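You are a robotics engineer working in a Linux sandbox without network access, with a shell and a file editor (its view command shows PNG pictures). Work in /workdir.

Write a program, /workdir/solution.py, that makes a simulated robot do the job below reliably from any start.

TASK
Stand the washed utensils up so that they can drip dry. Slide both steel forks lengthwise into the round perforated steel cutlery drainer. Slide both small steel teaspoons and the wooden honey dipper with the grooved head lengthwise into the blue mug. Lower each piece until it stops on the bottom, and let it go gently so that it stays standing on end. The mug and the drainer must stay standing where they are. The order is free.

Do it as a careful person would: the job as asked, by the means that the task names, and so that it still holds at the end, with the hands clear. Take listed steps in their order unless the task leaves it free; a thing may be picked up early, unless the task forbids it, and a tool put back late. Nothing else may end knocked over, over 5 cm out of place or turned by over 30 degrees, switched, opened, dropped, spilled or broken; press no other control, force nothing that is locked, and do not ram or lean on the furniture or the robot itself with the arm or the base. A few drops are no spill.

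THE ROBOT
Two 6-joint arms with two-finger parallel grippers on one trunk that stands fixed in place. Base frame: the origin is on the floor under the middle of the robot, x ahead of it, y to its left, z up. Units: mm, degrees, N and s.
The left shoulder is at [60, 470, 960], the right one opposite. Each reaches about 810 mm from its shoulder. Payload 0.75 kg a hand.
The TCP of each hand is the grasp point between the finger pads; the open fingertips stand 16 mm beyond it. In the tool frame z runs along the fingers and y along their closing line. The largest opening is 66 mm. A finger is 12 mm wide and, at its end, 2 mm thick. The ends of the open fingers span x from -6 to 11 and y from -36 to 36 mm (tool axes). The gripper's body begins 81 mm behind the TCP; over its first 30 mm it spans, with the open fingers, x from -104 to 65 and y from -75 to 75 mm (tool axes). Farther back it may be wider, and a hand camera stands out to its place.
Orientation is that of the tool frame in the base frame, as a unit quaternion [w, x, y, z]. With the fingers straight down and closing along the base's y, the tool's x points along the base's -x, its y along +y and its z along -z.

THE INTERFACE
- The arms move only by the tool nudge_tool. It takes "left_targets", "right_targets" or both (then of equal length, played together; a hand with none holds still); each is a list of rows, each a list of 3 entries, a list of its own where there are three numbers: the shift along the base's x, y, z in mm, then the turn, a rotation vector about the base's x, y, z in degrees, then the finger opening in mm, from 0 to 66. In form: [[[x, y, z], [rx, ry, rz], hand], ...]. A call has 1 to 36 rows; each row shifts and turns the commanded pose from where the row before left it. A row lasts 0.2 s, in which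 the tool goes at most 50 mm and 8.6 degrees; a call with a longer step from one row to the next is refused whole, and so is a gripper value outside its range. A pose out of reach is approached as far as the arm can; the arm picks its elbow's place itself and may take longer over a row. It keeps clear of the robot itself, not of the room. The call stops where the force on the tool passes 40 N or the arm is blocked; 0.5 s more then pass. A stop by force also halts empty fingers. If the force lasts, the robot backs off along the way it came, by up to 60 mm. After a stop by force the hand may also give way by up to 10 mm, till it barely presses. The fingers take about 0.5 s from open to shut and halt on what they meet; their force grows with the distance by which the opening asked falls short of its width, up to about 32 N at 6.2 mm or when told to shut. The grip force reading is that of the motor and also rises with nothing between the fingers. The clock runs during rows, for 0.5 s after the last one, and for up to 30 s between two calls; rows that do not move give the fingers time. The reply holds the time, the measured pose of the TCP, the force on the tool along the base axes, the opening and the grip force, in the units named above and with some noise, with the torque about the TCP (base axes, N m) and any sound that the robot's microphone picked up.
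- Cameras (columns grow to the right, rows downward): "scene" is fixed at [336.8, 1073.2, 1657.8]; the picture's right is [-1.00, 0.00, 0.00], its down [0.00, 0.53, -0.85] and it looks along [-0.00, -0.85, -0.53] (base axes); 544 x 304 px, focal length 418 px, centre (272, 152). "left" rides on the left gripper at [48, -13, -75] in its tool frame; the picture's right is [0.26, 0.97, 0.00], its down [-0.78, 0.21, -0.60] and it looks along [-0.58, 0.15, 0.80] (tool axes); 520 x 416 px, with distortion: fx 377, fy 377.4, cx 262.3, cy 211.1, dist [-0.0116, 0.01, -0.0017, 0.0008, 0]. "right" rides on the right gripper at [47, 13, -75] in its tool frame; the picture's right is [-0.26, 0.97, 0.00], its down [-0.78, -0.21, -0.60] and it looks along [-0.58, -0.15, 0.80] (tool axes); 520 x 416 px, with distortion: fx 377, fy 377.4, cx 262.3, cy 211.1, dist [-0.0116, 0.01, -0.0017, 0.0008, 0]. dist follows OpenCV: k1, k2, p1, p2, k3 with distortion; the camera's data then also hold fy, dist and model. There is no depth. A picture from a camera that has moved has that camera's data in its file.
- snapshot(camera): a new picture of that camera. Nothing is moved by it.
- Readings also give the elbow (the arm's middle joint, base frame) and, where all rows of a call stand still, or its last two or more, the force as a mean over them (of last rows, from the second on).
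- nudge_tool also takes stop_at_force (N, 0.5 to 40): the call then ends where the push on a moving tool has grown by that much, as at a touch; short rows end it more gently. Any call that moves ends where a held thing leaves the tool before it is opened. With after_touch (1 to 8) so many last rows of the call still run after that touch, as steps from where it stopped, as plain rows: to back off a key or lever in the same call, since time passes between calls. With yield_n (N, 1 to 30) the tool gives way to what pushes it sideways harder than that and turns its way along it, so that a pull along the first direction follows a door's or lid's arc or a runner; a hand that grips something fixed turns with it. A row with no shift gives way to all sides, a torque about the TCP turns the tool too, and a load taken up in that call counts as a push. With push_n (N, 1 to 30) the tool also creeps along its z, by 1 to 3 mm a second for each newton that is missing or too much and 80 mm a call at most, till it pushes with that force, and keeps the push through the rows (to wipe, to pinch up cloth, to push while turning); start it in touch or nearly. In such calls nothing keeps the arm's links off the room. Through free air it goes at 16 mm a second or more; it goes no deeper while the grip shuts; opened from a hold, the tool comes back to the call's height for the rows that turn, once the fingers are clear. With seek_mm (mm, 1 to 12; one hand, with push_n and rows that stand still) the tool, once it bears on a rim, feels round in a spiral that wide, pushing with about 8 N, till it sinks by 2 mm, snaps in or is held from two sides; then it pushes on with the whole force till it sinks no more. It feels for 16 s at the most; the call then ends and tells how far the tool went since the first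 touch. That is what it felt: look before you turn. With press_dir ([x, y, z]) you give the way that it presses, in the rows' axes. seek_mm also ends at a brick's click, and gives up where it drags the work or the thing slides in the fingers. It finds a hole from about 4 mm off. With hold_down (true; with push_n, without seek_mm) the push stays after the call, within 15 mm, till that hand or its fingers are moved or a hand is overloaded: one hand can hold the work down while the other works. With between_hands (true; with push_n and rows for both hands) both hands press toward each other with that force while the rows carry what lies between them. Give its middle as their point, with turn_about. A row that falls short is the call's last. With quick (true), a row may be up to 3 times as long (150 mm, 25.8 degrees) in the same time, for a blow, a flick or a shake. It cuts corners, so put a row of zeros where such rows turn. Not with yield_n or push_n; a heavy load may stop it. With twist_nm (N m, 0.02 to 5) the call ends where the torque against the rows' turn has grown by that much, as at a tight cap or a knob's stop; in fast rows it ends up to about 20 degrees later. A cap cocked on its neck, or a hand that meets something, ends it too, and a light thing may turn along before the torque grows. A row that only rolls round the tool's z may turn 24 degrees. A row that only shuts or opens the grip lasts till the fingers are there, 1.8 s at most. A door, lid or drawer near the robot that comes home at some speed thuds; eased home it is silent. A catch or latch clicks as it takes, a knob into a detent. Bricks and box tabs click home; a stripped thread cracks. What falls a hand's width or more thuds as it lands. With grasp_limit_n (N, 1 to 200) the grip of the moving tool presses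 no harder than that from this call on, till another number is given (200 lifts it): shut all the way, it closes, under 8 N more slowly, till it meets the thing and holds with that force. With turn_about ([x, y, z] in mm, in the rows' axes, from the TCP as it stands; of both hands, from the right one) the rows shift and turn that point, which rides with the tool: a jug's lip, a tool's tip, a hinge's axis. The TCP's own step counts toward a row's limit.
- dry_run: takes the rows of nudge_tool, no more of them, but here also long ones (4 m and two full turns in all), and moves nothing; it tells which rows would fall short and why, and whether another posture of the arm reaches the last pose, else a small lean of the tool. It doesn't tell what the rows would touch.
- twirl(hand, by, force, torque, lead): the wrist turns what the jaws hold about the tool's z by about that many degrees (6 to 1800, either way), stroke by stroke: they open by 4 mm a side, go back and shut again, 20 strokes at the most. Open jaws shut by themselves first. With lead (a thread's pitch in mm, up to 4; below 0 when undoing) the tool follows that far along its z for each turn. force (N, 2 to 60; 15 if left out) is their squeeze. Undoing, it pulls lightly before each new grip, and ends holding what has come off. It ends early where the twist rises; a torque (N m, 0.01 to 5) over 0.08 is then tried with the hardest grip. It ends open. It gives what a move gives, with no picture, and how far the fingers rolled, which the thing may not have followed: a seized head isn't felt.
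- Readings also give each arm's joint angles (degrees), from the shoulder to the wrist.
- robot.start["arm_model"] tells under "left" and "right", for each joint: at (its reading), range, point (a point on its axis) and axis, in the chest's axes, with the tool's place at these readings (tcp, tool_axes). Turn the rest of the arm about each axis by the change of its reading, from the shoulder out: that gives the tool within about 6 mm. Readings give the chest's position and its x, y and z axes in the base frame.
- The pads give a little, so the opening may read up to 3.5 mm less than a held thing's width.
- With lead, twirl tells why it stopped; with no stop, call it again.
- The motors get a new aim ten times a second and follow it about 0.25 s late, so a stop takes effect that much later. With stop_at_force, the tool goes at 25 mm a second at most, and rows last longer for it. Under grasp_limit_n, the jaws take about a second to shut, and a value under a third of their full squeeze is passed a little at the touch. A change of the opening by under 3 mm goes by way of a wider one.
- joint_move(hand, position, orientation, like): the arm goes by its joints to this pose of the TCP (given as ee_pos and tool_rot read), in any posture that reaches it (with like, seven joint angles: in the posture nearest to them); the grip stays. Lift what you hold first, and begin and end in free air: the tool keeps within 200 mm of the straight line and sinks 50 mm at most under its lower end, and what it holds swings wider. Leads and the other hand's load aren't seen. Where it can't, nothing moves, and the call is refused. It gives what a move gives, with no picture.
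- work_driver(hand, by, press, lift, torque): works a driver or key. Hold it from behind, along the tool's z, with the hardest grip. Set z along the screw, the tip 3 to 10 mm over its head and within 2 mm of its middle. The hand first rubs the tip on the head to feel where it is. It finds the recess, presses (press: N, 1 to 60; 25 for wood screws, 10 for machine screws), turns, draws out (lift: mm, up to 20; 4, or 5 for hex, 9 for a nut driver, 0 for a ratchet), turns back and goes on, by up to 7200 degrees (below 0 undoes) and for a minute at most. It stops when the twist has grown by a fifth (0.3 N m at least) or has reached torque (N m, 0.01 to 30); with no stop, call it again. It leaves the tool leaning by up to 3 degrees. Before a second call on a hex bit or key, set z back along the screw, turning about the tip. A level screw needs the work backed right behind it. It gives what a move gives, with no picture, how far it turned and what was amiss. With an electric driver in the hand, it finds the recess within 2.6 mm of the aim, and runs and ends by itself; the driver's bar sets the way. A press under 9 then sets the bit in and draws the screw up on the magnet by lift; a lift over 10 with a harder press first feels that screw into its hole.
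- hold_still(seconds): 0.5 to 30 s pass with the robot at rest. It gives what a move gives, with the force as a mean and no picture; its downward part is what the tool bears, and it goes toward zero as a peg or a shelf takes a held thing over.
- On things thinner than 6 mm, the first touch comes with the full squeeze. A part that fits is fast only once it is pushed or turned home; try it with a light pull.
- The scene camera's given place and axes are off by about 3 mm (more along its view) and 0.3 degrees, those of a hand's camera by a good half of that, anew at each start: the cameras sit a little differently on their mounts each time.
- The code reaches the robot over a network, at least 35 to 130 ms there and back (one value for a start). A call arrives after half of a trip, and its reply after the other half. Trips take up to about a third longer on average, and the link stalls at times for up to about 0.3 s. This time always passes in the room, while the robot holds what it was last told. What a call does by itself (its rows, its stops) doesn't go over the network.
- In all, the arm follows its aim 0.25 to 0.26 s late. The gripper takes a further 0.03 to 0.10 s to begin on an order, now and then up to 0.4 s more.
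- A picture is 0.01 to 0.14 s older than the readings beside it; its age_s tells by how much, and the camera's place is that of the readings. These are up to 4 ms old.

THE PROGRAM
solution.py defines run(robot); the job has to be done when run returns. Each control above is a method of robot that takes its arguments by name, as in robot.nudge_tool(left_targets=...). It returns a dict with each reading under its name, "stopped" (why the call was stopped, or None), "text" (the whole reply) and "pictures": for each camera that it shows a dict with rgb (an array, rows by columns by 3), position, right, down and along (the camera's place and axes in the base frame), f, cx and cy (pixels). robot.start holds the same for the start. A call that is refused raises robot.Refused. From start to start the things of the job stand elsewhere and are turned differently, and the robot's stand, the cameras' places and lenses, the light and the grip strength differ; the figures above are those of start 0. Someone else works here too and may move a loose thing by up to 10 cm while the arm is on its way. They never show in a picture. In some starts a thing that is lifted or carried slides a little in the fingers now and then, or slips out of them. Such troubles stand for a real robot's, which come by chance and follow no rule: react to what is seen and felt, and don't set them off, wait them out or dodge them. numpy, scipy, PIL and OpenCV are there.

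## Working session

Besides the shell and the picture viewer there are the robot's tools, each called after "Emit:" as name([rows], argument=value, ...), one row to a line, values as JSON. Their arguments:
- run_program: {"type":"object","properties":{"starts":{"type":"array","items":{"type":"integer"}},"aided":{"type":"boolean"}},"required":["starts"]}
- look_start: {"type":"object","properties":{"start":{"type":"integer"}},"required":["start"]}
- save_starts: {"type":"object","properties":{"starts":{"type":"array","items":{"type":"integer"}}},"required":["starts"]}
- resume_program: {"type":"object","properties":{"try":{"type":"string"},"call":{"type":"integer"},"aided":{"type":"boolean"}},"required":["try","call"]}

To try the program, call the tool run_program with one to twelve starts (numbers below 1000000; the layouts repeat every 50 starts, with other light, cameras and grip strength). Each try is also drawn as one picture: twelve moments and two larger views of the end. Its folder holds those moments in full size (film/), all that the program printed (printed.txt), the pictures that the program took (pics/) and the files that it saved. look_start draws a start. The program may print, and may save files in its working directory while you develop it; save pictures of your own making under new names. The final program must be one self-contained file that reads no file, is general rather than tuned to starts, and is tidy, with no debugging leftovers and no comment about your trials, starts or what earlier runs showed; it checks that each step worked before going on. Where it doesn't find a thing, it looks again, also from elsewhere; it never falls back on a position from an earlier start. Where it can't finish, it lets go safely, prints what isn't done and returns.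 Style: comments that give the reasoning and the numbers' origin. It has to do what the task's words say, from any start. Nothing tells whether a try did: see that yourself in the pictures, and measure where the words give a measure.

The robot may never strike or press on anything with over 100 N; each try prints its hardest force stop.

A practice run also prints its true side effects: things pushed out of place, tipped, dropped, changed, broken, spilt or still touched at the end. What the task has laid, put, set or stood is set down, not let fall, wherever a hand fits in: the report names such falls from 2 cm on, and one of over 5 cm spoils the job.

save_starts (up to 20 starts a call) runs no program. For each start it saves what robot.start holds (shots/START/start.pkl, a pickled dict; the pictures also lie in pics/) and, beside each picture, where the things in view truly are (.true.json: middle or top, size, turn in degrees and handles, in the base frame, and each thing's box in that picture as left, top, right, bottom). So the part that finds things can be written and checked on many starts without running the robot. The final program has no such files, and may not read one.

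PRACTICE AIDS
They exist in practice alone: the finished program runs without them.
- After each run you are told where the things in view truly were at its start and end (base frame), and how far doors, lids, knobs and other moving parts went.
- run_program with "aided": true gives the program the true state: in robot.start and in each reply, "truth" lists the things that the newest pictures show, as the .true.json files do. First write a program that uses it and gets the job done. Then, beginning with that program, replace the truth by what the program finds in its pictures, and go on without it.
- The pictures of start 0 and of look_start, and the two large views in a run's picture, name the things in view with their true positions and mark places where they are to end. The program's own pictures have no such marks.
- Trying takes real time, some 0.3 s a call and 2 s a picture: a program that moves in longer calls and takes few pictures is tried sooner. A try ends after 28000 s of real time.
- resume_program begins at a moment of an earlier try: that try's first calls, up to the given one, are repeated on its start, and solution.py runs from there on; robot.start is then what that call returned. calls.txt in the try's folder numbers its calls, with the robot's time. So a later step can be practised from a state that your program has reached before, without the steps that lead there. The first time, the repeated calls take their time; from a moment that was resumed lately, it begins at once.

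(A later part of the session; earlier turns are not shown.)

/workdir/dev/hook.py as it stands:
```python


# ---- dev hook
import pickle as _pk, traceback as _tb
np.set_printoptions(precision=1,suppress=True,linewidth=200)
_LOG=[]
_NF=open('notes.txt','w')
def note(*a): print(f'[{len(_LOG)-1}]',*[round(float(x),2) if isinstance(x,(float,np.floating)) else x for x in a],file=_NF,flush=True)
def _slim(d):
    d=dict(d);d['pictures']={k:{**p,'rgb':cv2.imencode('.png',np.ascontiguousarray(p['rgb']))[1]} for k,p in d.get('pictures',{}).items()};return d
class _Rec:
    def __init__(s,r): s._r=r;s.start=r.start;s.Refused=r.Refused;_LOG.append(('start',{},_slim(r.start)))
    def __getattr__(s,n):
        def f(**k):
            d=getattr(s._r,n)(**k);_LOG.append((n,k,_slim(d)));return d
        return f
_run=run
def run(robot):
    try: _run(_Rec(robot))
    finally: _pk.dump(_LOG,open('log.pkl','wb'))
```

```bash
cd /workdir && cat build.sh && wc -l src/*.py dev/*.py && cat src/00_head.py src/10_geometry.py src/20_views.py
```

```text
#!/bin/sh
# build.sh [extra dev file]  -> dev solution.py with logging hook
cd /workdir && cat src/*.py $1 dev/hook.py > solution.py && python3 -c "import ast;ast.parse(open('solution.py').read())"
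   10 src/00_head.py
  121 src/10_geometry.py
  169 src/20_views.py
  312 src/30_things.py
  125 src/40_arm.py
  159 src/50_room.py
  138 src/60_job.py
   14 dev/anch.py
   31 dev/arm2.py
   44 dev/ba.py
   54 dev/base.py
    7 dev/c1.py
   18 dev/c2.py
   15 dev/c3.py
   15 dev/e1.py
   24 dev/e2.py
   14 dev/e3.py
   17 dev/e4.py
   13 dev/e5.py
   22 dev/ev.py
   30 dev/fitm.py
   20 dev/hook.py
   17 dev/lay.py
   35 dev/off.py
   13 dev/p1.py
   18 dev/p2.py
   13 dev/p3.py
   12 dev/p4.py
   20 dev/p5.py
   22 dev/p6.py
   19 dev/p7.py
   16 dev/p8.py
   21 dev/proj0.py
   22 dev/q1.py
   31 dev/rp.py
   10 dev/sag.py
   37 dev/sfm.py
   12 dev/sheet.py
 1690 total
import itertools
import math
from functools import cached_property, partial

import cv2
import numpy as np
from scipy.ndimage import distance_transform_edt, gaussian_filter1d
from scipy.spatial.distance import cdist
from scipy.spatial.transform import Rotation

# ---------------------------------------------------------------- geometry

UP = np.array([0.0, 0.0, 1.0])
COUNTER = 900.0  # worktop height; every grasp confirms it by touch
FINGERTIP = 16.0  # fingertips beyond the TCP, from the robot's data sheet
HOVER = 50.0  # fingertips over a piece for the close look: all of a fork is then in the picture
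ENTRY = 30.0  # a hanging piece's head over the rim before it goes in
PICK_OPENING = 30.0  # 9 mm to spare each side of the widest handle, yet fits between two forks
RELEASE_OPENING = 24.0


def turn(axis, degrees):
    """Rotation matrix about "x", "y" or "z"."""
    c, s = math.cos(math.radians(degrees)), math.sin(math.radians(degrees))
    i, j = {"x": (1, 2), "y": (2, 0), "z": (0, 1)}[axis]
    matrix = np.eye(3)
    matrix[i, i], matrix[i, j], matrix[j, i], matrix[j, j] = c, -s, s, c
    return matrix


def from_rotvec(degrees):
    return Rotation.from_rotvec(degrees, degrees=True).as_matrix()


def to_rotvec(matrix):
    return Rotation.from_matrix(matrix).as_rotvec(degrees=True)


def unit(vectors):
    return vectors / (np.linalg.norm(vectors, axis=-1, keepdims=True) + 1e-12)


def level(degrees):
    """Horizontal unit vector(s) with that bearing."""
    angle = np.radians(degrees)
    return np.stack([np.cos(angle), np.sin(angle), np.zeros_like(angle)], axis=-1)


def bearing(vector):
    return math.degrees(math.atan2(vector[1], vector[0]))


def frame(x, toward):
    """Axes with that x, and with z as near to `toward` as can be."""
    y = unit(np.cross(toward, x))
    return np.column_stack([x, y, np.cross(x, y)])


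def wrapped(degrees):
    return (degrees + 180.0) % 360.0 - 180.0


class Pose:
    """A frame: its origin and its axes (as columns) in the parent frame."""

    def __init__(self, at, axes):
        self.at, self.axes = np.asarray(at, float), axes

    def __matmul__(self, other):
        return Pose(self.out(other.at), self.axes @ other.axes)

    def inverse(self):
        return Pose(-self.at @ self.axes, self.axes.T)

    def out(self, points):
        return np.asarray(points, float) @ self.axes.T + self.at

    def into(self, points):
        return (np.asarray(points, float) - self.at) @ self.axes

    def shifted(self, by):
        return Pose(self.at + by, self.axes)


class Kinematics:
    """Closed-form model of one arm. Link lengths are those of robot.start["arm_model"]."""

    UPPER_ARM = np.array([60.0, 0.0, 300.0])
    FOREARM = 300.0
    HAND = 199.8

    def __init__(self, side, start):
        model = start["arm_model"][side]
        self.sign = 1.0 if side == "right" else -1.0  # the left arm mirrors the right
        self.shoulder = np.add(model["point"][1], start["chest position"])
        # The third of the seven listed joints is locked.
        self.low, self.high = np.delete(model["range"], 2, axis=0).T

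    def pose(self, q):
        upper = turn("z", self.sign * q[0]) @ turn("y", q[1])
        fore = upper @ turn("y", q[2])
        axes = fore @ turn("z", self.sign * q[3]) @ turn("y", q[4]) @ turn("z", self.sign * q[5])
        wrist = self.shoulder + upper @ self.UPPER_ARM + fore[:, 2] * self.FOREARM
        return Pose(wrist + axes[:, 2] * self.HAND, axes)

    def joints(self, pose):
        """Elbow-up joint angles for a tool pose, or None beyond reach."""
        wrist = pose.at - pose.axes[:, 2] * self.HAND - self.shoulder
        upper, fore = np.linalg.norm(self.UPPER_ARM), self.FOREARM
        cosine = (wrist @ wrist - upper ** 2 - fore ** 2) / (2 * upper * fore)
        if abs(cosine) > 1:
            return None
        bend = math.acos(cosine)
        crank = math.atan2(self.UPPER_ARM[0], self.UPPER_ARM[2])
        waist = bearing(wrist)
        lift = math.degrees(math.atan2(math.hypot(*wrist[:2]), wrist[2]) - crank
                            - math.atan2(fore * math.sin(bend), upper + fore * cosine))
        elbow = math.degrees(bend + crank)
        rest = (turn("z", waist) @ turn("y", lift + elbow)).T @ pose.axes
        return np.array([self.sign * waist, lift, elbow, self.sign * bearing(rest[:, 2]),
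                         math.degrees(math.acos(min(1.0, max(-1.0, rest[2, 2])))),
                         self.sign * bearing([-rest[2, 0], rest[2, 1]])])

    def room(self, pose):
        """Degrees left to the nearest joint limit, stretched elbow or straight wrist."""
        q = self.joints(pose)
        if q is None:
            return -90.0
        return min((q - self.low).min(), (self.high - q).min(), q[2] - 20.0, q[4] - 12.0)


# ---------------------------------------------------------------- pictures and self-calibration

# Corners of one finger in tool axes, y counted from its pad; traced in the hand pictures.
FINGER = np.array([[7.5, 0, 16], [-5, 0, 16], [7.5, 2, 16], [-5, 2, 16],
                   [29, 1, -50], [-28, 1, -50], [29, 25, -50], [-28, 25, -50]], float)
BLURS = (4.0, 2.0, 0.7)  # px; outlines are fitted from coarse to fine


class View:
    """One hand-camera picture, undistorted, with the arm readings that go with it."""

    def __init__(self, picture, arm):
        self.arm, self.joints = arm, arm.model.joints(arm.reading)
        given = Pose(picture["position"], np.column_stack(
            [picture["right"], picture["down"], picture["along"]]))
        self.mount = arm.reading.inverse() @ given
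        self.focal = np.array([picture["f"], picture.get("fy", picture["f"])])
        self.centre = np.array([picture["cx"], picture["cy"]])
        lens = np.array([[self.focal[0], 0, self.centre[0]],
                         [0, self.focal[1], self.centre[1]], [0, 0, 1]])
        self.rgb = cv2.undistort(np.ascontiguousarray(picture["rgb"], np.uint8), lens,
                                 np.array(picture.get("dist", np.zeros(5)), float))
        self.gap = arm.gap

    def tool(self, errors=None):
        errors = self.arm.errors if errors is None else errors
        return self.arm.model.pose(self.joints + errors[:6])

    def eye(self, errors=None):
        """The camera in the tool frame."""
        errors = self.arm.errors if errors is None else errors
        return self.mount @ Pose(errors[6:9], from_rotvec(errors[9:]))

    def camera(self, errors=None):
        return self.tool(errors) @ self.eye(errors)

    def pixels(self, points, camera=None):
        seen = (camera or self.camera()).into(points)
        return seen[..., :2] / np.maximum(seen[..., 2:], 1.0) * self.focal + self.centre

    def rays(self, pixels):
        return np.column_stack([(pixels - self.centre) / self.focal, np.ones(len(pixels))])

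    @cached_property
    def free(self):
        """1 where the picture shows the room, 0 on the fingers and at the border."""
        mask = np.zeros(self.rgb.shape[:2], np.uint8)
        mask[1:-1, 1:-1] = 1
        for side in (-1, 1):
            corners = (FINGER + [0, self.gap / 2, 0]) * [1, side, 1]
            cv2.fillConvexPoly(mask, cv2.convexHull(np.int32(self.pixels(corners, self.eye()))), 0)
        return cv2.erode(mask, np.ones((9, 9), np.uint8)).astype(np.float32)

    def sample(self, image, pixels):
        """The image's values at a 2-d array of pixels; 0 outside the picture."""
        return cv2.remap(image, np.float32(pixels), None, cv2.INTER_LINEAR)

    @cached_property
    def logs(self):
        return np.log(cv2.GaussianBlur(np.float32(self.rgb), (0, 0), 0.7) + 5)

    @cached_property
    def warmth(self):
        """log(red / blue): shadows leave it alone, and a colour cast only adds a constant."""
        return cv2.GaussianBlur(self.logs[..., 0] - self.logs[..., 2], (0, 0), 0.8)

    @cached_property
    def edges(self):
        """Per blur width: edge direction as (cos 2a, sin 2a) times a strength that saturates
        near 1, so faint outlines count like glints and clutter averages out; then `free`."""
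        along = cross = power = 0.0
        for channel in (self.logs.mean(axis=2), 3 * self.warmth):
            dx, dy = (cv2.Scharr(channel, -1, *order) / 32 for order in ((1, 0), (0, 1)))
            along, cross = along + dx * dx - dy * dy, cross + 2 * dx * dy
            power = power + dx * dx + dy * dy
        scale = self.free / (2 * cv2.GaussianBlur(power, (0, 0), 2.0) + 0.025 ** 2)
        return {blur: np.dstack([cv2.GaussianBlur(along * scale, (0, 0), blur),
                                 cv2.GaussianBlur(cross * scale, (0, 0), blur), self.free])
                for blur in BLURS}

    @cached_property
    def features(self):
        """Rays and RootSIFT descriptors; the low threshold picks up the wood's grain."""
        grey = cv2.cvtColor(self.rgb, cv2.COLOR_RGB2GRAY)
        mask = cv2.erode(np.uint8(self.free), np.ones((13, 13), np.uint8))
        points, marks = cv2.SIFT_create(1200, contrastThreshold=0.012).detectAndCompute(grey, mask)
        if len(points) < 2:
            return np.zeros((0, 3)), np.zeros((0, 128))
        return (self.rays(np.array([point.pt for point in points])),
                np.sqrt(marks / marks.sum(axis=1, keepdims=True)))


def robust_fit(misfit, start, mean, spread, scales):
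    """Gauss-Newton fit with Gaussian priors and a Cauchy loss that narrows step by step.

    misfit(x) gives the residuals and their weights."""
    x = np.array(start, float)
    for scale in scales:
        residual, weight = misfit(x)
        weight = weight / np.sqrt(scale ** 2 + residual ** 2)
        slope = np.column_stack([(misfit(x + 1e-3 * step)[0] - residual) * 1e3 * weight
                                 for step in np.eye(len(x))])
        x -= np.linalg.solve(slope.T @ slope + np.diag(spread ** -2.0),
                             slope.T @ (residual * weight) + (x - mean) * spread ** -2.0)
    return x


class Calibration:
    """Finds by how much the hands truly lie off their readings.

    The error behaves like a fixed offset of each joint plus a slightly shifted camera mount.
    Those twelve numbers per arm are chosen so that rays to the same feature in different
    pictures meet. What is left is a shift of some millimetres that hand and camera share, so
    each hand acts on what its own camera saw."""

    # Expected sizes: six joints (degrees), the mount's shift (mm) and its turn (degrees).
    SPREAD = np.array([1.0, 0.5, 0.7, 4, 4, 4, 2, 2, 2.5, 0.2, 0.2, 0.2])

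    def __init__(self, arms):
        self.arms, self.views, self.matches = arms, [], []

    def add(self, view):
        rays, marks = view.features
        camera = view.camera()
        for index, other in enumerate(self.views):
            other_rays, other_marks = other.features
            other_camera = other.camera()
            if (min(len(rays), len(other_rays)) < 10
                    or camera.axes[:, 2] @ other_camera.axes[:, 2] < 0.7
                    or np.linalg.norm(camera.at - other_camera.at) < 25):
                continue
            likeness = marks @ other_marks.T
            best = likeness.argmax(axis=1)
            second, first = np.partition(likeness, -2, axis=1)[:, -2:].T
            good = ((1 - first < 0.6 * (1 - second))  # Lowe's ratio test, squared
                    & (likeness.argmax(axis=0)[best] == np.arange(len(best))))
            if good.sum() >= 10:
                self.matches.append((len(self.views), index, rays[good], other_rays[best[good]]))
        self.views.append(view)

    def solve(self):
        """Refits the errors; gives the share of matches that then agree within 1.5 px."""
        if not self.matches:
            return 0.0
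        counts = [len(match[2]) for match in self.matches]
        one, two = (np.repeat([match[k] for match in self.matches], counts) for k in (0, 1))
        rays_one, rays_two = (np.vstack([match[k] for match in self.matches]) for k in (2, 3))
        # Matches of one pair share its reading noise, so a pair counts as 15 at most.
        weight = np.repeat(np.minimum(1, np.sqrt(15 / np.array(counts))), counts)

        def misfit(x):
            errors = dict(zip(self.arms, x.reshape(-1, 12)))
            cameras = [view.camera(errors[view.arm]) for view in self.views]
            at, axes = np.array([c.at for c in cameras]), np.array([c.axes for c in cameras])
            a = np.einsum("nij,nj->ni", axes[one], rays_one)
            b = np.einsum("nij,nj->ni", axes[two], rays_two)
            base = at[one] - at[two]
            across_a, across_b = np.cross(base, a), np.cross(base, b)
            sampson = (across_a * b).sum(1) / np.sqrt((across_a ** 2 + across_b ** 2).sum(1))
            return sampson * self.views[0].focal[0], weight

        start = np.concatenate([arm.errors for arm in self.arms])
        scales = (2, 1, 0.7, 0.7) if start.any() else (30, 20, 12, 8, 5, 3, 2, 1.5, 1, 1, 0.7, 0.7)
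        x = robust_fit(misfit, start, 0.0, np.tile(self.SPREAD, len(self.arms)), scales)
        for arm, errors in zip(self.arms, x.reshape(-1, 12)):
            arm.errors = errors
        return float(np.mean(np.abs(misfit(x)[0]) < 1.5))
```

```bash
cd /workdir && cat src/30_things.py
```

```text
# ---------------------------------------------------------------- finding the things

# Warmth (see View.warmth) less that of the worktop; a property of the material, not the light.
STEEL, BEECH, BAMBOO, BLUE = -0.12, 0.075, 0.18, -0.6


class Shape:
    """A utensil, measured in close-up pictures. Its frame has the origin under the handle's end,
    x toward the head and z up as it lies. Rows: x, half width, half thickness, height."""

    def __init__(self, name, warmth, grips, rows):
        self.name, self.warmth, self.rows = name, warmth, np.array(rows, float)
        self.grips = grips  # x of grips that keep the fingers over the rim, the best first
        self.length = self.rows[-1, 0]
        self.stations = np.linspace(0, self.length, 50)

    def section(self, x):
        return [np.interp(x, self.rows[:, 0], column) for column in self.rows.T[1:]]

    def spine(self, x=None):
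        x = self.stations if x is None else np.asarray(x, float)
        return np.stack([x, 0 * x, self.section(x)[2]], axis=-1)

    @cached_property
    def balls(self):
        """Spheres (x, y, z, radius) along both edges and the middle, for clearances."""
        x = np.linspace(0, self.length, 21)
        wide, thick, height = self.section(x)
        return np.unique(np.vstack([np.column_stack([x, side * (wide - thick), height, thick])
                                    for side in (-1, 0, 1)]), axis=0)

    def outline(self, at, axes, eye):
        """Closed silhouettes as seen from eye, one for each of many poses."""
        spine = self.spine() @ axes.transpose(0, 2, 1) + at[:, None]
        side = unit(np.cross(axes[:, :, 0], at - eye))
        wide, thick, _ = self.section(self.stations)
        reach = np.hypot(np.outer((side * axes[:, :, 1]).sum(1), wide),
                         np.outer((side * axes[:, :, 2]).sum(1), thick))[..., None] * side[:, None]
        cap = np.linspace(0.7, -0.7, 5)[:, None]
        return np.concatenate([spine + reach, spine[:, -1:] + cap * reach[:, -1:],
                               (spine - reach)[:, ::-1], spine[:, :1] - cap * reach[:, :1]], axis=1)

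    def stencils(self, yaw, cell):
        """Plan-view kernels: the inside less a band around it, and the outline's direction."""
        half = int((self.length / 2 + 10) / cell)
        grid = np.mgrid[-half:half + 1, -half:half + 1].transpose(1, 2, 0) * cell
        x, y = grid @ level(yaw)[:2], np.abs(grid @ level(yaw + 90)[:2])
        outside = np.maximum(y - self.section(x + self.length / 2)[0], np.abs(x) - self.length / 2)
        inside = np.clip(0.5 - outside / cell, 0, 1)
        band = np.clip((3 - np.abs(outside - 5)) / cell, 0, 1)
        normal = np.gradient(inside, axis=0) + 1j * np.gradient(inside, axis=1)
        edge = normal * np.exp(1j * np.angle(normal)) / np.abs(normal).sum()
        return np.float32([inside / inside.sum() - band / band.sum(), edge.real, edge.imag])


FORK = Shape("fork", STEEL, (20, 12, 30, 38), [
    (0, 3.5, 1.5, 2), (4, 5.5, 1.5, 2), (30, 5.3, 1.5, 4), (80, 3.9, 1.5, 9.5), (106, 2.8, 1.5, 12),
    (112, 3.3, 1.5, 12), (120, 7.3, 1.5, 11), (132, 11, 1.5, 7), (145, 12.4, 1.5, 3),
    (160, 12.4, 1, 2), (178, 11.7, 1, 10), (195, 11, 1, 20)])
DEEP_SPOON = Shape("deep teaspoon", STEEL, (14, 20, 26), [
    (0, 2, 1, 2), (3, 4.5, 1, 2), (40, 3.6, 1, 6), (62, 2.6, 1, 10), (84, 2.2, 1, 13),
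    (92, 2.9, 1, 12.5), (97, 8.1, 2, 11), (105, 13.4, 4, 9), (115, 14.6, 4, 8), (125, 13, 4, 8),
    (134, 8.8, 2, 9), (140, 3, 1, 9)])
FLAT_SPOON = Shape("flat teaspoon", STEEL, (14, 20, 26), [
    (0, 2, 1, 2), (5, 4.3, 1, 2), (65, 4.4, 1, 2), (80, 6.2, 1, 2), (93, 8.5, 1, 3),
    (108, 13.7, 2, 4), (122, 15.5, 2, 4), (133, 13, 2, 4), (140, 3, 1, 5)])
DIPPER = Shape("honey dipper", BEECH, (22, 14, 32, 42), [
    (0, 3, 3, 4), (3, 3.7, 3.7, 4), (121, 3.7, 3.7, 11), (123, 9, 9, 11), (130, 12, 12, 12),
    (148, 12, 12, 13), (153, 8, 8, 13), (158, 3, 3, 13.5)])


class Piece:
    """A utensil at a pose, and how well the pictures bear that out."""

    def __init__(self, shape, pose, score=0.0):
        self.shape, self.pose, self.score = shape, pose, score
        self.spine = pose.out(shape.spine())
        self.middle = self.spine.mean(axis=0)

    def moved(self, by):
        return Piece(self.shape, by @ self.pose, self.score)

    def balls(self):
        return np.column_stack([self.pose.out(self.shape.balls[:, :3]), self.shape.balls[:, 3]])

    def overlaps(self, other):
        """Whether two finds are the same thing; crossing ones share less than half their length."""
        return np.mean(cdist(self.spine, other.spine).min(axis=1) < 14) > 0.5


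def outline_score(views, outline, blur):
    """How well closed 3-d outlines lie on edges of their own direction: 0 by chance, 1 at best.

    outline(eye) gives an array of candidates by points by 3."""
    total = seen = 0.0
    for view in views:
        camera = view.camera()
        pixels = view.pixels(outline(camera.at), camera)
        field = view.sample(view.edges[blur], pixels)
        u, v = np.moveaxis(np.roll(pixels, 1, axis=1) - np.roll(pixels, -1, axis=1), 2, 0)
        total += (((v * v - u * u) * field[..., 0] - 2 * u * v * field[..., 1])
                  / (u * u + v * v + 1e-9)).mean(axis=1)
        seen += field[..., 2].mean(axis=1)
    return total / (seen + 0.3)  # a glimpse of a short arc must not win


def fit_outline(views, outline, start, steps):
    """Narrowing grid search over the numbers x of outline(x, eye); gives x and its score."""
    grid = np.array(list(itertools.product((0, -1, 1), repeat=len(start)))) * steps
    x = np.array(start, float)
    if not views:
        return x, 0.0
    for blur, shrink in zip(np.repeat(BLURS, 3), (1, 1, 0.7, 0.5, 0.5, 0.35, 0.25, 0.15, 0.1)):
        tries = x + grid * shrink
        scores = outline_score(views, partial(outline, tries), blur)
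        x = tries[scores.argmax()]
    return x, float(scores.max())


def seeing(views, points):
    """Those views that show at least a third of the points."""
    return [view for view in views
            if view.sample(view.free, view.pixels(points[None])).mean() > 0.33]


def fit_lying(views, shape, middle, yaw, lift=3.0):
    """Fits a piece that lies flat about there. With lift=0 the worktop's height is kept."""

    def poses(x):
        axes = Rotation.from_euler("z", x[:, 3:], degrees=True).as_matrix()
        return x[:, :3] - axes[:, :, 0] * shape.length / 2, axes

    views = seeing(views, middle + np.outer(shape.stations - shape.length / 2, level(yaw)))
    x, score = fit_outline(views, lambda x, eye: shape.outline(*poses(x), eye),
                           [*middle, yaw], [2.5, 2.5, lift, 2])
    return Piece(shape, Pose(*(part[0] for part in poses(x[None]))), score)


class Plan:
    """The worktop from above: per cell the median warmth of all views, less the wood's.

    What lies flat comes out sharp; what is tall falls elsewhere in each view and fades."""

    CELL = 2.0
    UNSEEN = -0.3  # stands in as the warmth of cells that no view shows; cold like the floor

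    def __init__(self, views, low, high, vessels):
        x, y = np.mgrid[low[0]:high[0]:self.CELL, low[1]:high[1]:self.CELL]
        self.views, self.points = views, np.dstack([x, y, np.full_like(x, COUNTER + 6)])
        layers, edges = [], 0j
        for view in views:
            pixels = view.pixels(self.points)
            field = view.edges[BLURS[1]].copy()
            for vessel in vessels:
                cv2.fillConvexPoly(field, cv2.convexHull(np.int32(view.pixels(vessel.hull()))), 0)
            field = view.sample(field, pixels)
            layers.append(np.ma.array(view.sample(view.warmth, pixels) - view.arm.wood,
                                      mask=field[..., 2] < 0.99))
            # The chain rule carries each edge's normal from the picture into the plan.
            normal = np.sqrt(field[..., 0] + 1j * field[..., 1])
            dx, dy = ((step * normal.conj()).real for step in np.gradient(pixels @ [1, 1j]))
            edges += np.abs(normal) ** 2 * np.exp(2j * np.arctan2(dy, dx))
        layers = np.ma.stack(layers)
        self.warmth = np.ma.median(layers, axis=0).filled(self.UNSEEN)
        self.edges = edges / (layers.count(axis=0) + 0.5)

    def morph(self, mask, how, width):
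        size = int(width / self.CELL) | 1
        disc = cv2.getStructuringElement(cv2.MORPH_ELLIPSE, (size, size))
        return cv2.morphologyEx(np.uint8(mask), how, disc) > 0

    @cached_property
    def bare(self):
        return self.morph(np.abs(cv2.blur(self.warmth, (3, 3))) < 0.045, cv2.MORPH_OPEN, 10)

    @cached_property
    def worktop(self):
        """Bare wood and what lies on it or over its edge, but no broad patch (sink, floor)."""
        broad = self.morph(self.warmth < 0.4 * STEEL, cv2.MORPH_OPEN, 50)
        return self.morph(self.bare, cv2.MORPH_DILATE, 60) & ~self.morph(broad, cv2.MORPH_DILATE, 6)

    def likeness(self, warmth):
        """1 where a cell of the worktop has that colour, 0 on wood and off the worktop."""
        near, weight = (cv2.GaussianBlur(np.float32(layer), (0, 0), 15 / self.CELL)
                        for layer in (self.warmth * self.bare, self.bare))
        share = (self.warmth - near / (weight + 0.02)) / warmth
        return np.clip(1.6 * share - 0.2, 0, 1) * self.worktop * (self.warmth < 0.75 * BAMBOO)

    def candidates(self, shape, count):
        """The few places where colour and edges fit a shape best, as (colour, middle, yaw)."""
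        maps = np.float32([self.likeness(shape.warmth), self.edges.real, self.edges.imag])
        best, colours, yaws = np.zeros(maps.shape)
        for yaw in range(0, 360, 4):
            colour, *edge = (cv2.filter2D(layer, -1, stencil, borderType=cv2.BORDER_CONSTANT)
                             for layer, stencil in zip(maps, shape.stencils(yaw, self.CELL)))
            score = (colour + 5 * sum(edge)) * self.worktop  # blurred edges reach only 0.25
            better = score > best
            best[better], colours[better], yaws[better] = score[better], colour[better], yaw
        for _ in range(count):
            cell = np.unravel_index(best.argmax(), best.shape)
            yield colours[cell], np.append(self.points[cell][:2], COUNTER), yaws[cell]
            offset = (self.points - self.points[cell]) @ turn("z", yaws[cell])
            best[(np.abs(offset[..., 0]) < shape.length / 2) & (np.abs(offset[..., 1]) < 12)] = 0

    def pieces(self):
        """Everything that looks like a utensil, likeliest first, each by its best-fitting shape."""
        finds, kept, off_worktop = [], [], self.distances(self.worktop)
        for shape in (FORK, DEEP_SPOON, FLAT_SPOON, DIPPER):
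            for colour, middle, yaw in self.candidates(shape, 7):
                if colour > 0.25:
                    finds.append(fit_lying(self.views, shape, middle, yaw))
                    finds[-1].score *= (colour * np.mean(off_worktop(finds[-1].spine) < 15)) ** 0.5
        for piece in sorted(finds, key=lambda piece: -piece.score * piece.shape.length ** 0.3):
            if piece.score > 0.2 and not any(piece.overlaps(other) for other in kept):
                kept.append(piece)
        return kept

    def distances(self, mask):
        """A function that gives the horizontal distance of points from the masked cells."""
        field = self.CELL * (distance_transform_edt(~mask) - distance_transform_edt(mask))
        if not mask.any():
            field[:] = 1000.0

        def distance(points):
            cells = np.rint((points[..., :2] - self.points[0, 0, :2]) / self.CELL).astype(int)
            cells = np.clip(cells, 0, np.array(mask.shape) - 1)
            return field[cells[..., 0], cells[..., 1]]

        return distance

    def rack(self):
        """Footprint of the bamboo dish rack: the hull of its colour, and all that lies behind."""
        bamboo = self.morph(self.warmth > 0.75 * BAMBOO, cv2.MORPH_OPEN, 6)
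        _, patches = cv2.connectedComponents(np.uint8(self.morph(bamboo, cv2.MORPH_DILATE, 24)))
        mask = np.zeros(bamboo.shape, np.uint8)
        if bamboo.any():
            rows, columns = np.nonzero(bamboo & (patches == np.bincount(patches[bamboo]).argmax()))
            front = rows < rows.min() + 80 / self.CELL  # tall parts smear out behind the feet
            cv2.fillConvexPoly(mask, cv2.convexHull(np.int32([columns[front], rows[front]]).T), 1)
        return np.maximum.accumulate(mask, axis=0) > 0


class Vessel:
    """The mug or the drainer: an upright cylinder that is found by its rim."""

    def __init__(self, name, radius, wall, height, depth):
        self.name, self.radius, self.inside = name, radius, radius - wall
        self.height, self.depth = height, depth
        self.ring = radius * level(np.arange(0, 360, 5.0))
        self.rim = None  # middle of the opening
        self.handle = None  # bearing of a blue handle
        self.contents = []  # pieces, placed relative to the rim

    def hull(self):
        return self.rim + np.vstack([self.ring, self.ring - self.height * UP])

    def standing(self):
        return [Piece(piece.shape, piece.pose.shifted(self.rim)) for piece in self.contents]

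    def find(self, views, low, high):
        """Searches that patch of the worktop; tells whether the rim was found."""
        grid = np.mgrid[low[0]:high[0]:5.0, low[1]:high[1]:5.0].reshape(2, -1).T
        grid = np.column_stack([grid, np.full(len(grid), COUNTER + self.height)])
        scores = outline_score(views, lambda eye: grid[:, None] + self.ring[::3], BLURS[1])
        fits = []
        for _ in range(3):
            guess = grid[scores.argmax()]
            scores[np.linalg.norm(grid - guess, axis=1) < 20] = -1
            fits.append(fit_outline(seeing(views, guess + self.ring),
                                    lambda x, eye: x[:, None] + self.ring, guess, [3, 3, 3]))
        rim, score = max(fits, key=lambda fit: fit[1])
        note("rim", self.name, rim, [round(fit[1], 2) for fit in fits])
        if score < 0.42:
            return False
        self.rim = rim
        return True

    def find_handle(self, views):
        """The handle is where a column 32 mm outside the wall looks blue from all sides."""
        bearings = np.arange(0, 360, 5.0)
        columns = (self.rim + (self.radius + 32) * level(bearings)[:, None]
                   - np.outer([30, 38, 46], UP))
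        blue = bare = 0.0
        for view in views:
            pixels = view.pixels(columns)
            warmth = view.sample(view.warmth, pixels) - view.arm.wood
            blue += view.sample(view.free, pixels) * (warmth < 0.7 * BLUE)
            bare += view.sample(view.free, pixels) * (warmth > 0.4 * STEEL)
        self.handle = bearings[gaussian_filter1d((blue - bare).sum(1), 1.5, mode="wrap").argmax()]

    def distance(self, points):
        """From the vessel taken as solid, with its handle and what stands in it."""
        offset = points - self.rim
        aside = np.linalg.norm(offset[:, :2], axis=1) - self.radius
        if self.handle is not None:
            ear = offset - (self.radius + 20) * level(self.handle)
            aside = np.minimum(aside, np.linalg.norm(ear[:, :2], axis=1) - 18)
        above = offset[:, 2]
        distance = np.where((aside > 0) & (above > 0), np.hypot(aside, above),
                            np.maximum(aside, above))
        for piece in self.contents:
            distance = np.minimum(distance, cdist(offset, piece.spine[:25:3]).min(axis=1) - 4)
        return distance


def wood_warmth(views):
    """The worktop's warmth in one camera: it fills most of the brighter half of the survey."""
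    light = np.concatenate([view.logs[view.free > 0][::20, 0] for view in views])
    warmth = np.concatenate([view.warmth[view.free > 0][::20] for view in views])
    return float(np.median(warmth[light > np.percentile(light, 70)]))
```

```bash
cd /workdir && cat src/40_arm.py src/50_room.py
```

```text
# ---------------------------------------------------------------- moving one arm

class Setback(Exception):
    """A step did not work out; the message says what was seen or felt."""


def hand_axes(heading, tilt=0.0, roll=0.0):
    """Fingers down with the camera looking toward heading, then tipped that way and rolled."""
    return turn("z", heading) @ turn("x", roll) @ turn("y", 180 - tilt)


class Arm:
    """One arm, moved in calibrated poses."""

    # How far each joint trails its command through friction, in degrees; measured by
    # coming to the same command from both sides.
    FRICTION = np.array([0.18, 0.85, 0.5, 0.27, 0.27, 0.27])
    WIDE = 66.0

    def __init__(self, robot, side):
        self.robot, self.side, self.model = robot, side, Kinematics(side, robot.start)
        self.errors = np.zeros(12)  # see Calibration
        self.wood = 0.0  # the worktop's warmth in this camera
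        self.opening = self.WIDE
        self.held = None  # the piece in the fingers, in tool axes
        self.lead = np.zeros(6)  # the part of FRICTION that the command is now ahead by
        self.read(robot.start)
        self.aim = self.tool
        self.eye = View(robot.start["pictures"][side], self).eye()

    def read(self, reply):
        w, x, y, z = reply[self.side + "_tool_rot"]
        self.reading = Pose(reply[self.side + "_ee_pos"],
                            Rotation.from_quat([x, y, z, w]).as_matrix())
        self.gap = reply[self.side + "_finger_gap"]
        self.body = self.balls(self.tool, self.gap)

    @property
    def tool(self):
        return self.model.pose(self.model.joints(self.reading) + self.errors[:6])

    def line(self, start, goal, step=30.0):
        """Poses along a straight line, or None. The hand turns as it would if all joints moved
        evenly, which keeps the wrist from passing through its stops."""
        first, last = self.model.joints(start), self.model.joints(goal)
        if first is None or last is None:
            return None
        count = int(max(np.linalg.norm(goal.at - start.at) / step, np.abs(last - first).max() / 7))
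        return [Pose(start.at + (goal.at - start.at) * share,
                     self.model.pose(first + (last - first) * share).axes)
                for share in np.linspace(0, 1, count + 2)[1:]]

    def follow(self, poses, onward=False):
        """Moves through the poses. Rows count from where the hand is read to be, which takes out
        its sag; with onward they count from the last aim, so that a touch shows as a lag."""
        if poses is None:
            raise Setback("the place is out of reach")
        joints = self.model.joints(self.aim if onward else self.tool) - self.errors[:6]
        last, rows = self.model.pose(joints + self.lead), []
        for self.aim in poses:
            step = self.model.joints(self.aim) - self.errors[:6] - joints
            joints = joints + step
            self.lead = np.clip(self.lead + self.FRICTION * step / 0.1, -self.FRICTION, self.FRICTION)
            command = self.model.pose(joints + self.lead)
            shift, twist = command.at - last.at, to_rotvec(command.axes @ last.axes.T)
            parts = int(max(np.linalg.norm(shift) / 49, np.linalg.norm(twist) / 8.5)) + 1
            rows += [[(shift / parts).tolist(), (twist / parts).tolist(), self.opening]] * parts
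            last = command
        self.send(rows + self.still(1))

    def still(self, count):
        return [[[0, 0, 0], [0, 0, 0], self.opening]] * count

    def send(self, rows):
        for first in range(0, len(rows), 36):
            reply = self.robot.nudge_tool(**{self.side + "_targets": rows[first:first + 36]})
            self.read(reply)
            if reply["stopped"]:
                self.aim = self.tool
                raise Setback(f"the {self.side} arm was stopped: {reply['stopped']}")

    def move(self, goal, step=30.0, onward=False):
        self.follow(self.line(self.aim if onward else self.tool, goal, step), onward)

    def set_fingers(self, opening):
        self.opening = float(opening)
        self.send(self.still(3))

    def look(self):
        return View(self.robot.snapshot(camera=self.side)["pictures"][self.side], self)

    def sink(self, goal, start, beyond):
        """Feels down from `start` mm over the goal to `beyond` mm under it. Joint friction drowns
        the force reading, so a touch is told by the hand staying behind its 2.5 mm steps.
        Gives the height over the goal at which it stopped, or None."""
        heights = [self.tool.at[2] - goal.at[2]]
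        for height in np.arange(start - 2.5, -beyond, -2.5):
            self.move(goal.shifted(height * UP), onward=True)
            heights.append(self.tool.at[2] - goal.at[2])
            lag = heights[-1] - heights[0] + start - height
            if len(heights) > 2 and heights[-3] - heights[-1] < 1.2 and lag > 4:
                note("sink", np.array(heights), self.tool.at - goal.at)
                # Taking the lag back ends the pressing; friction keeps the hand where it is.
                self.send([[[0, 0, float(lag)], [0, 0, 0], self.opening]])
                return heights[-1]
        note("sink, no touch", np.array(heights))
        return None

    def balls(self, pose, opening):
        """Spheres (x, y, z, radius) round the hand and forearm at a pose."""
        half = opening / 2
        hand = np.array(
            [(x, side * (half + y), z, radius) for side in (-1, 1) for x, y, z, radius in (
                (1, -3, 10, 6), (0, -2, -6, 11), (-11, 7, -28, 11), (11, 7, -28, 11),  # fingers
                (-16, 12, -55, 15), (16, 12, -55, 15), (0, 20, -103, 25))]  # ... and their rail
            + [(45, 0, -97, 27), (-45, 0, -108, 30), (-85, 0, -106, 28),  # camera and its bracket
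               (0, 0, -145, 42), (0, 0, -200, 42)])  # motor and wrist
        wrist = pose.out([0, 0, -self.model.HAND])
        q = self.model.joints(pose)
        toward_elbow = -(turn("z", self.model.sign * q[0]) @ turn("y", q[1] + q[2]))[:, 2]
        forearm = wrist + np.outer([60, 120, 180, 240, 300], toward_elbow)
        return np.column_stack([np.vstack([pose.out(hand[:, :3]), forearm]),
                                np.append(hand[:, 3], np.full(5, 38))])


# ---------------------------------------------------------------- planning

class Room:
    """What stands on the worktop, and hand poses and routes that keep clear of it."""

    RACK_TOP = COUNTER + 400  # the rack with plates standing in its upper tier

    def __init__(self, arms, vessels, plan):
        self.arms, self.vessels = arms, vessels
        self.from_rack = plan.distances(plan.rack())
        self.off_worktop = plan.distances(plan.morph(plan.bare, cv2.MORPH_CLOSE, 150))

    def clearance(self, arm, pose, opening, into=None):
        """Least distance of the arm and its load from anything but the worktop. The vessel
        `into` is not counted against the load."""
        body = arm.balls(pose, opening)
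        balls = body if arm.held is None else np.vstack([body, arm.held.moved(pose).balls()[::3]])
        at, radius = balls[:, :3], balls[:, 3]
        gaps = [np.maximum(self.from_rack(at), at[:, 2] - self.RACK_TOP) - radius,
                (at[:, 2] - COUNTER - radius)[radius > 20]]
        for vessel in self.vessels:
            gaps.append((vessel.distance(at) - radius)[:len(body if vessel is into else balls)])
        for other in self.arms:
            if other is not arm:
                gaps.append((cdist(at, other.body[:, :3]) - other.body[:, 3]).min(axis=1) - radius - 25)
        return min(gap.min() for gap in gaps)

    def route(self, arm, goal):
        """The cheapest of some detours, up and back toward the robot, that is clear; or None."""
        start, opening = arm.tool, arm.opening if arm.held is None else arm.gap
        direct = arm.line(start, goal)
        if direct is None:
            return None
        need = min(12.0, *(self.clearance(arm, end, opening) - 3 for end in (start, goal)))
        room = min(4.0, *(arm.model.room(end) - 1 for end in (start, goal)))
        paths = [direct]
        for rise, back, (first, second) in itertools.product(
                (-60, 0, 60, 130), (0, 70, 150), ((0, 1), (0, 2), (1, 2), (2, 2), (0, 0))):
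            turns = start.axes, direct[len(direct) // 2].axes, goal.axes
            height = max(start.at[2], goal.at[2]) + rise
            stops = [start] + [Pose([end.at[0] - back, end.at[1], max(height, end.at[2])], turns[k])
                               for end, k in ((start, first), (goal, second))] + [goal]
            legs = [arm.line(a, b) for a, b in zip(stops, stops[1:])]
            if all(legs):
                paths.append(sum(legs, []))
        best, least = None, math.inf
        for path in sorted(paths, key=len):
            cost, last = 0.0, arm.model.joints(start)
            for pose in path:
                q = arm.model.joints(pose)
                if arm.model.room(pose) < room or np.abs(q - last).max() > 25:
                    break
                clearance, last = self.clearance(arm, pose, opening), q
                cost += 1 + (max(0, 30 - clearance) / 10) ** 2
                if arm.held is not None:
                    # A piece that slips out must land where it can be picked up again.
                    load = arm.held.moved(pose)
                    clearance = min(clearance, load.spine[:, 2].min() - COUNTER - 12)
                    cost += np.clip(self.off_worktop(load.middle) + 70, 0, 150) / 20
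                if clearance < need or cost >= least:
                    break
            else:
                best, least = path, cost
        return best

    def grasp(self, arm, piece):
        """The hand over a handle's end, fingertips on the worktop; None if there is no room.

        Upright fingers bear along the handle and hold it rigidly; tipped ones pinch it at a
        corner, so the hand leans only as far as its body needs to clear its neighbours."""
        shape, yaw = piece.shape, bearing(piece.pose.axes[:, 0])
        best, least = None, math.inf
        for x, tilt, roll in itertools.product(shape.grips, (0, -5, 5, -10), range(-24, 25, 4)):
            axes = hand_axes(yaw, tilt, roll)
            grip = piece.pose.out(shape.spine(x))
            tips = grip - axes[:, 2] * shape.spine(x)[2] / axes[2, 2]
            pose = Pose(tips - FINGERTIP * axes[:, 2], axes)
            way = [pose.shifted(height * UP) for height in (0, HOVER)]
            if min(map(arm.model.room, way)) < 5:
                continue
            clearance = min(self.clearance(arm, step, PICK_OPENING) for step in way)
            cost = ((tilt / 4) ** 2 + (roll / 10) ** 2 + abs(x - shape.grips[0]) / 10
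                    + (max(0, 16 - clearance) / 3) ** 2)
            if clearance > 4 and cost < least:
                best, least, told = pose, cost, (x, tilt, roll, clearance)
        note("grasp", shape.name, *(told if best else ["none"]))
        return best

    def outlooks(self, arm, point, distance):
        """Hand poses whose camera looks down at a point, the nearest in posture first."""
        here, poses = arm.model.joints(arm.tool), []
        # The camera's axis is 36 degrees off the fingers, so these tilts look about straight down.
        for heading, tilt, roll in itertools.product(range(0, 360, 20), (-20, -35, -50), (-15, 0, 15)):
            axes = hand_axes(heading, tilt, roll)
            pose = Pose(point - axes @ arm.eye.out([0, 0, distance]), axes)
            if arm.model.room(pose) > 8 and self.clearance(arm, pose, arm.WIDE) > 30:
                poses.append(pose)
        return sorted(poses, key=lambda pose: np.linalg.norm(arm.model.joints(pose) - here))

    def peek(self, arm, vessel, ready):
        """A pose near `ready` from which a loaded hand sees the rim. Shut fingers leave only the
        picture's top third free, so the rim is put 0.4 focal lengths above the middle."""
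        there, poses = arm.model.joints(ready), []
        distance = 120 + 3.2 * vessel.radius
        for heading, tilt in itertools.product(range(0, 360, 15), (-30, -40, -50, -60)):
            axes = hand_axes(heading, tilt)
            pose = Pose(vessel.rim - axes @ arm.eye.out([0, -0.4 * distance, distance]), axes)
            if arm.model.room(pose) > 6 and self.clearance(arm, pose, arm.gap) > 20:
                poses.append(pose)
        return min(poses, key=lambda pose: np.linalg.norm(arm.model.joints(pose) - there))

    def stance(self, arm, vessel):
        """The hand pose that has the held piece's head on the vessel's bottom; or None.

        The piece leans toward the rim that it will rest on, away from the hand, and the whole
        way down to there is clear of the wall and of the pieces already standing."""
        held, stances = arm.held, []
        tip, chord = held.spine[-1], unit(held.spine[0] - held.spine[-1])
        in_hand = frame(chord, np.array([0.0, 0.0, 1.0]))
        balls = held.balls()
        others = np.vstack([piece.balls() for piece in vessel.contents] + [[500, 0, 0, 0]])
        feet = [radius * level(turned) for radius in np.arange(4, vessel.inside - 10, 6)
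                for turned in np.arange(0, 360, 360 / round(radius))]
        for heading, aside, lean in itertools.product(range(-90, 91, 15), (-60, -30, 0, 30, 60), (10, 18)):
            upright = math.cos(math.radians(lean)) * UP + math.sin(math.radians(lean)) * level(heading + aside)
            axes = frame(upright, level(heading)) @ in_hand.T
            middle = Pose(vessel.rim - vessel.depth * UP - axes @ tip, axes)
            if min(arm.model.room(middle.shifted(z * UP)) for z in (0, vessel.depth + ENTRY)) < 9:
                continue
            body = (balls[:, :3] - tip) @ axes.T - vessel.depth * UP
            # Coming down, each part passes everything that is above its final place.
            over = np.maximum(body[:, None, 2] - others[:, 2], 0)
            for foot in feet:
                flat = body[:, :2] + foot[:2]
                wall = (vessel.inside - np.linalg.norm(flat, axis=1) - balls[:, 3])[body[:, 2] < 3].min()
                apart = (np.hypot(cdist(flat, others[:, :2]), over) - others[:, 3] - balls[:, 3:]).min()
                at_rim = np.linalg.norm((foot + upright * vessel.depth / upright[2])[:2])
                cost = ((max(0, 7 - wall) / 2) ** 2 + (max(0, 10 - apart) / 4) ** 2
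                        + (vessel.inside - at_rim) / 15 + (aside / 60) ** 2 / 2
                        - foot @ level(heading + aside) / 15)
                if wall > 2:
                    stances.append((cost, middle.shifted(foot), (heading, aside, lean, foot, wall, apart)))
        best, least = None, math.inf
        for cost, pose, told in sorted(stances, key=lambda stance: stance[0])[:1500]:
            if cost >= least:
                break
            way = [pose.shifted(z * UP) for z in (0, 30, vessel.depth + ENTRY)]
            way.append(pose.shifted(-40 * pose.axes[:, 2]))
            room = min(map(arm.model.room, way))
            if room < 6:
                continue
            clearance = min(self.clearance(arm, step, RELEASE_OPENING, vessel) for step in way)
            cost += (max(0, 18 - clearance) / 6) ** 2 + max(0, 20 - room) / 20
            if cost < least:
                best, least, said = pose, cost, told + (clearance, room)
        note("stance", *(said if best else ["none"]))
        return best
```

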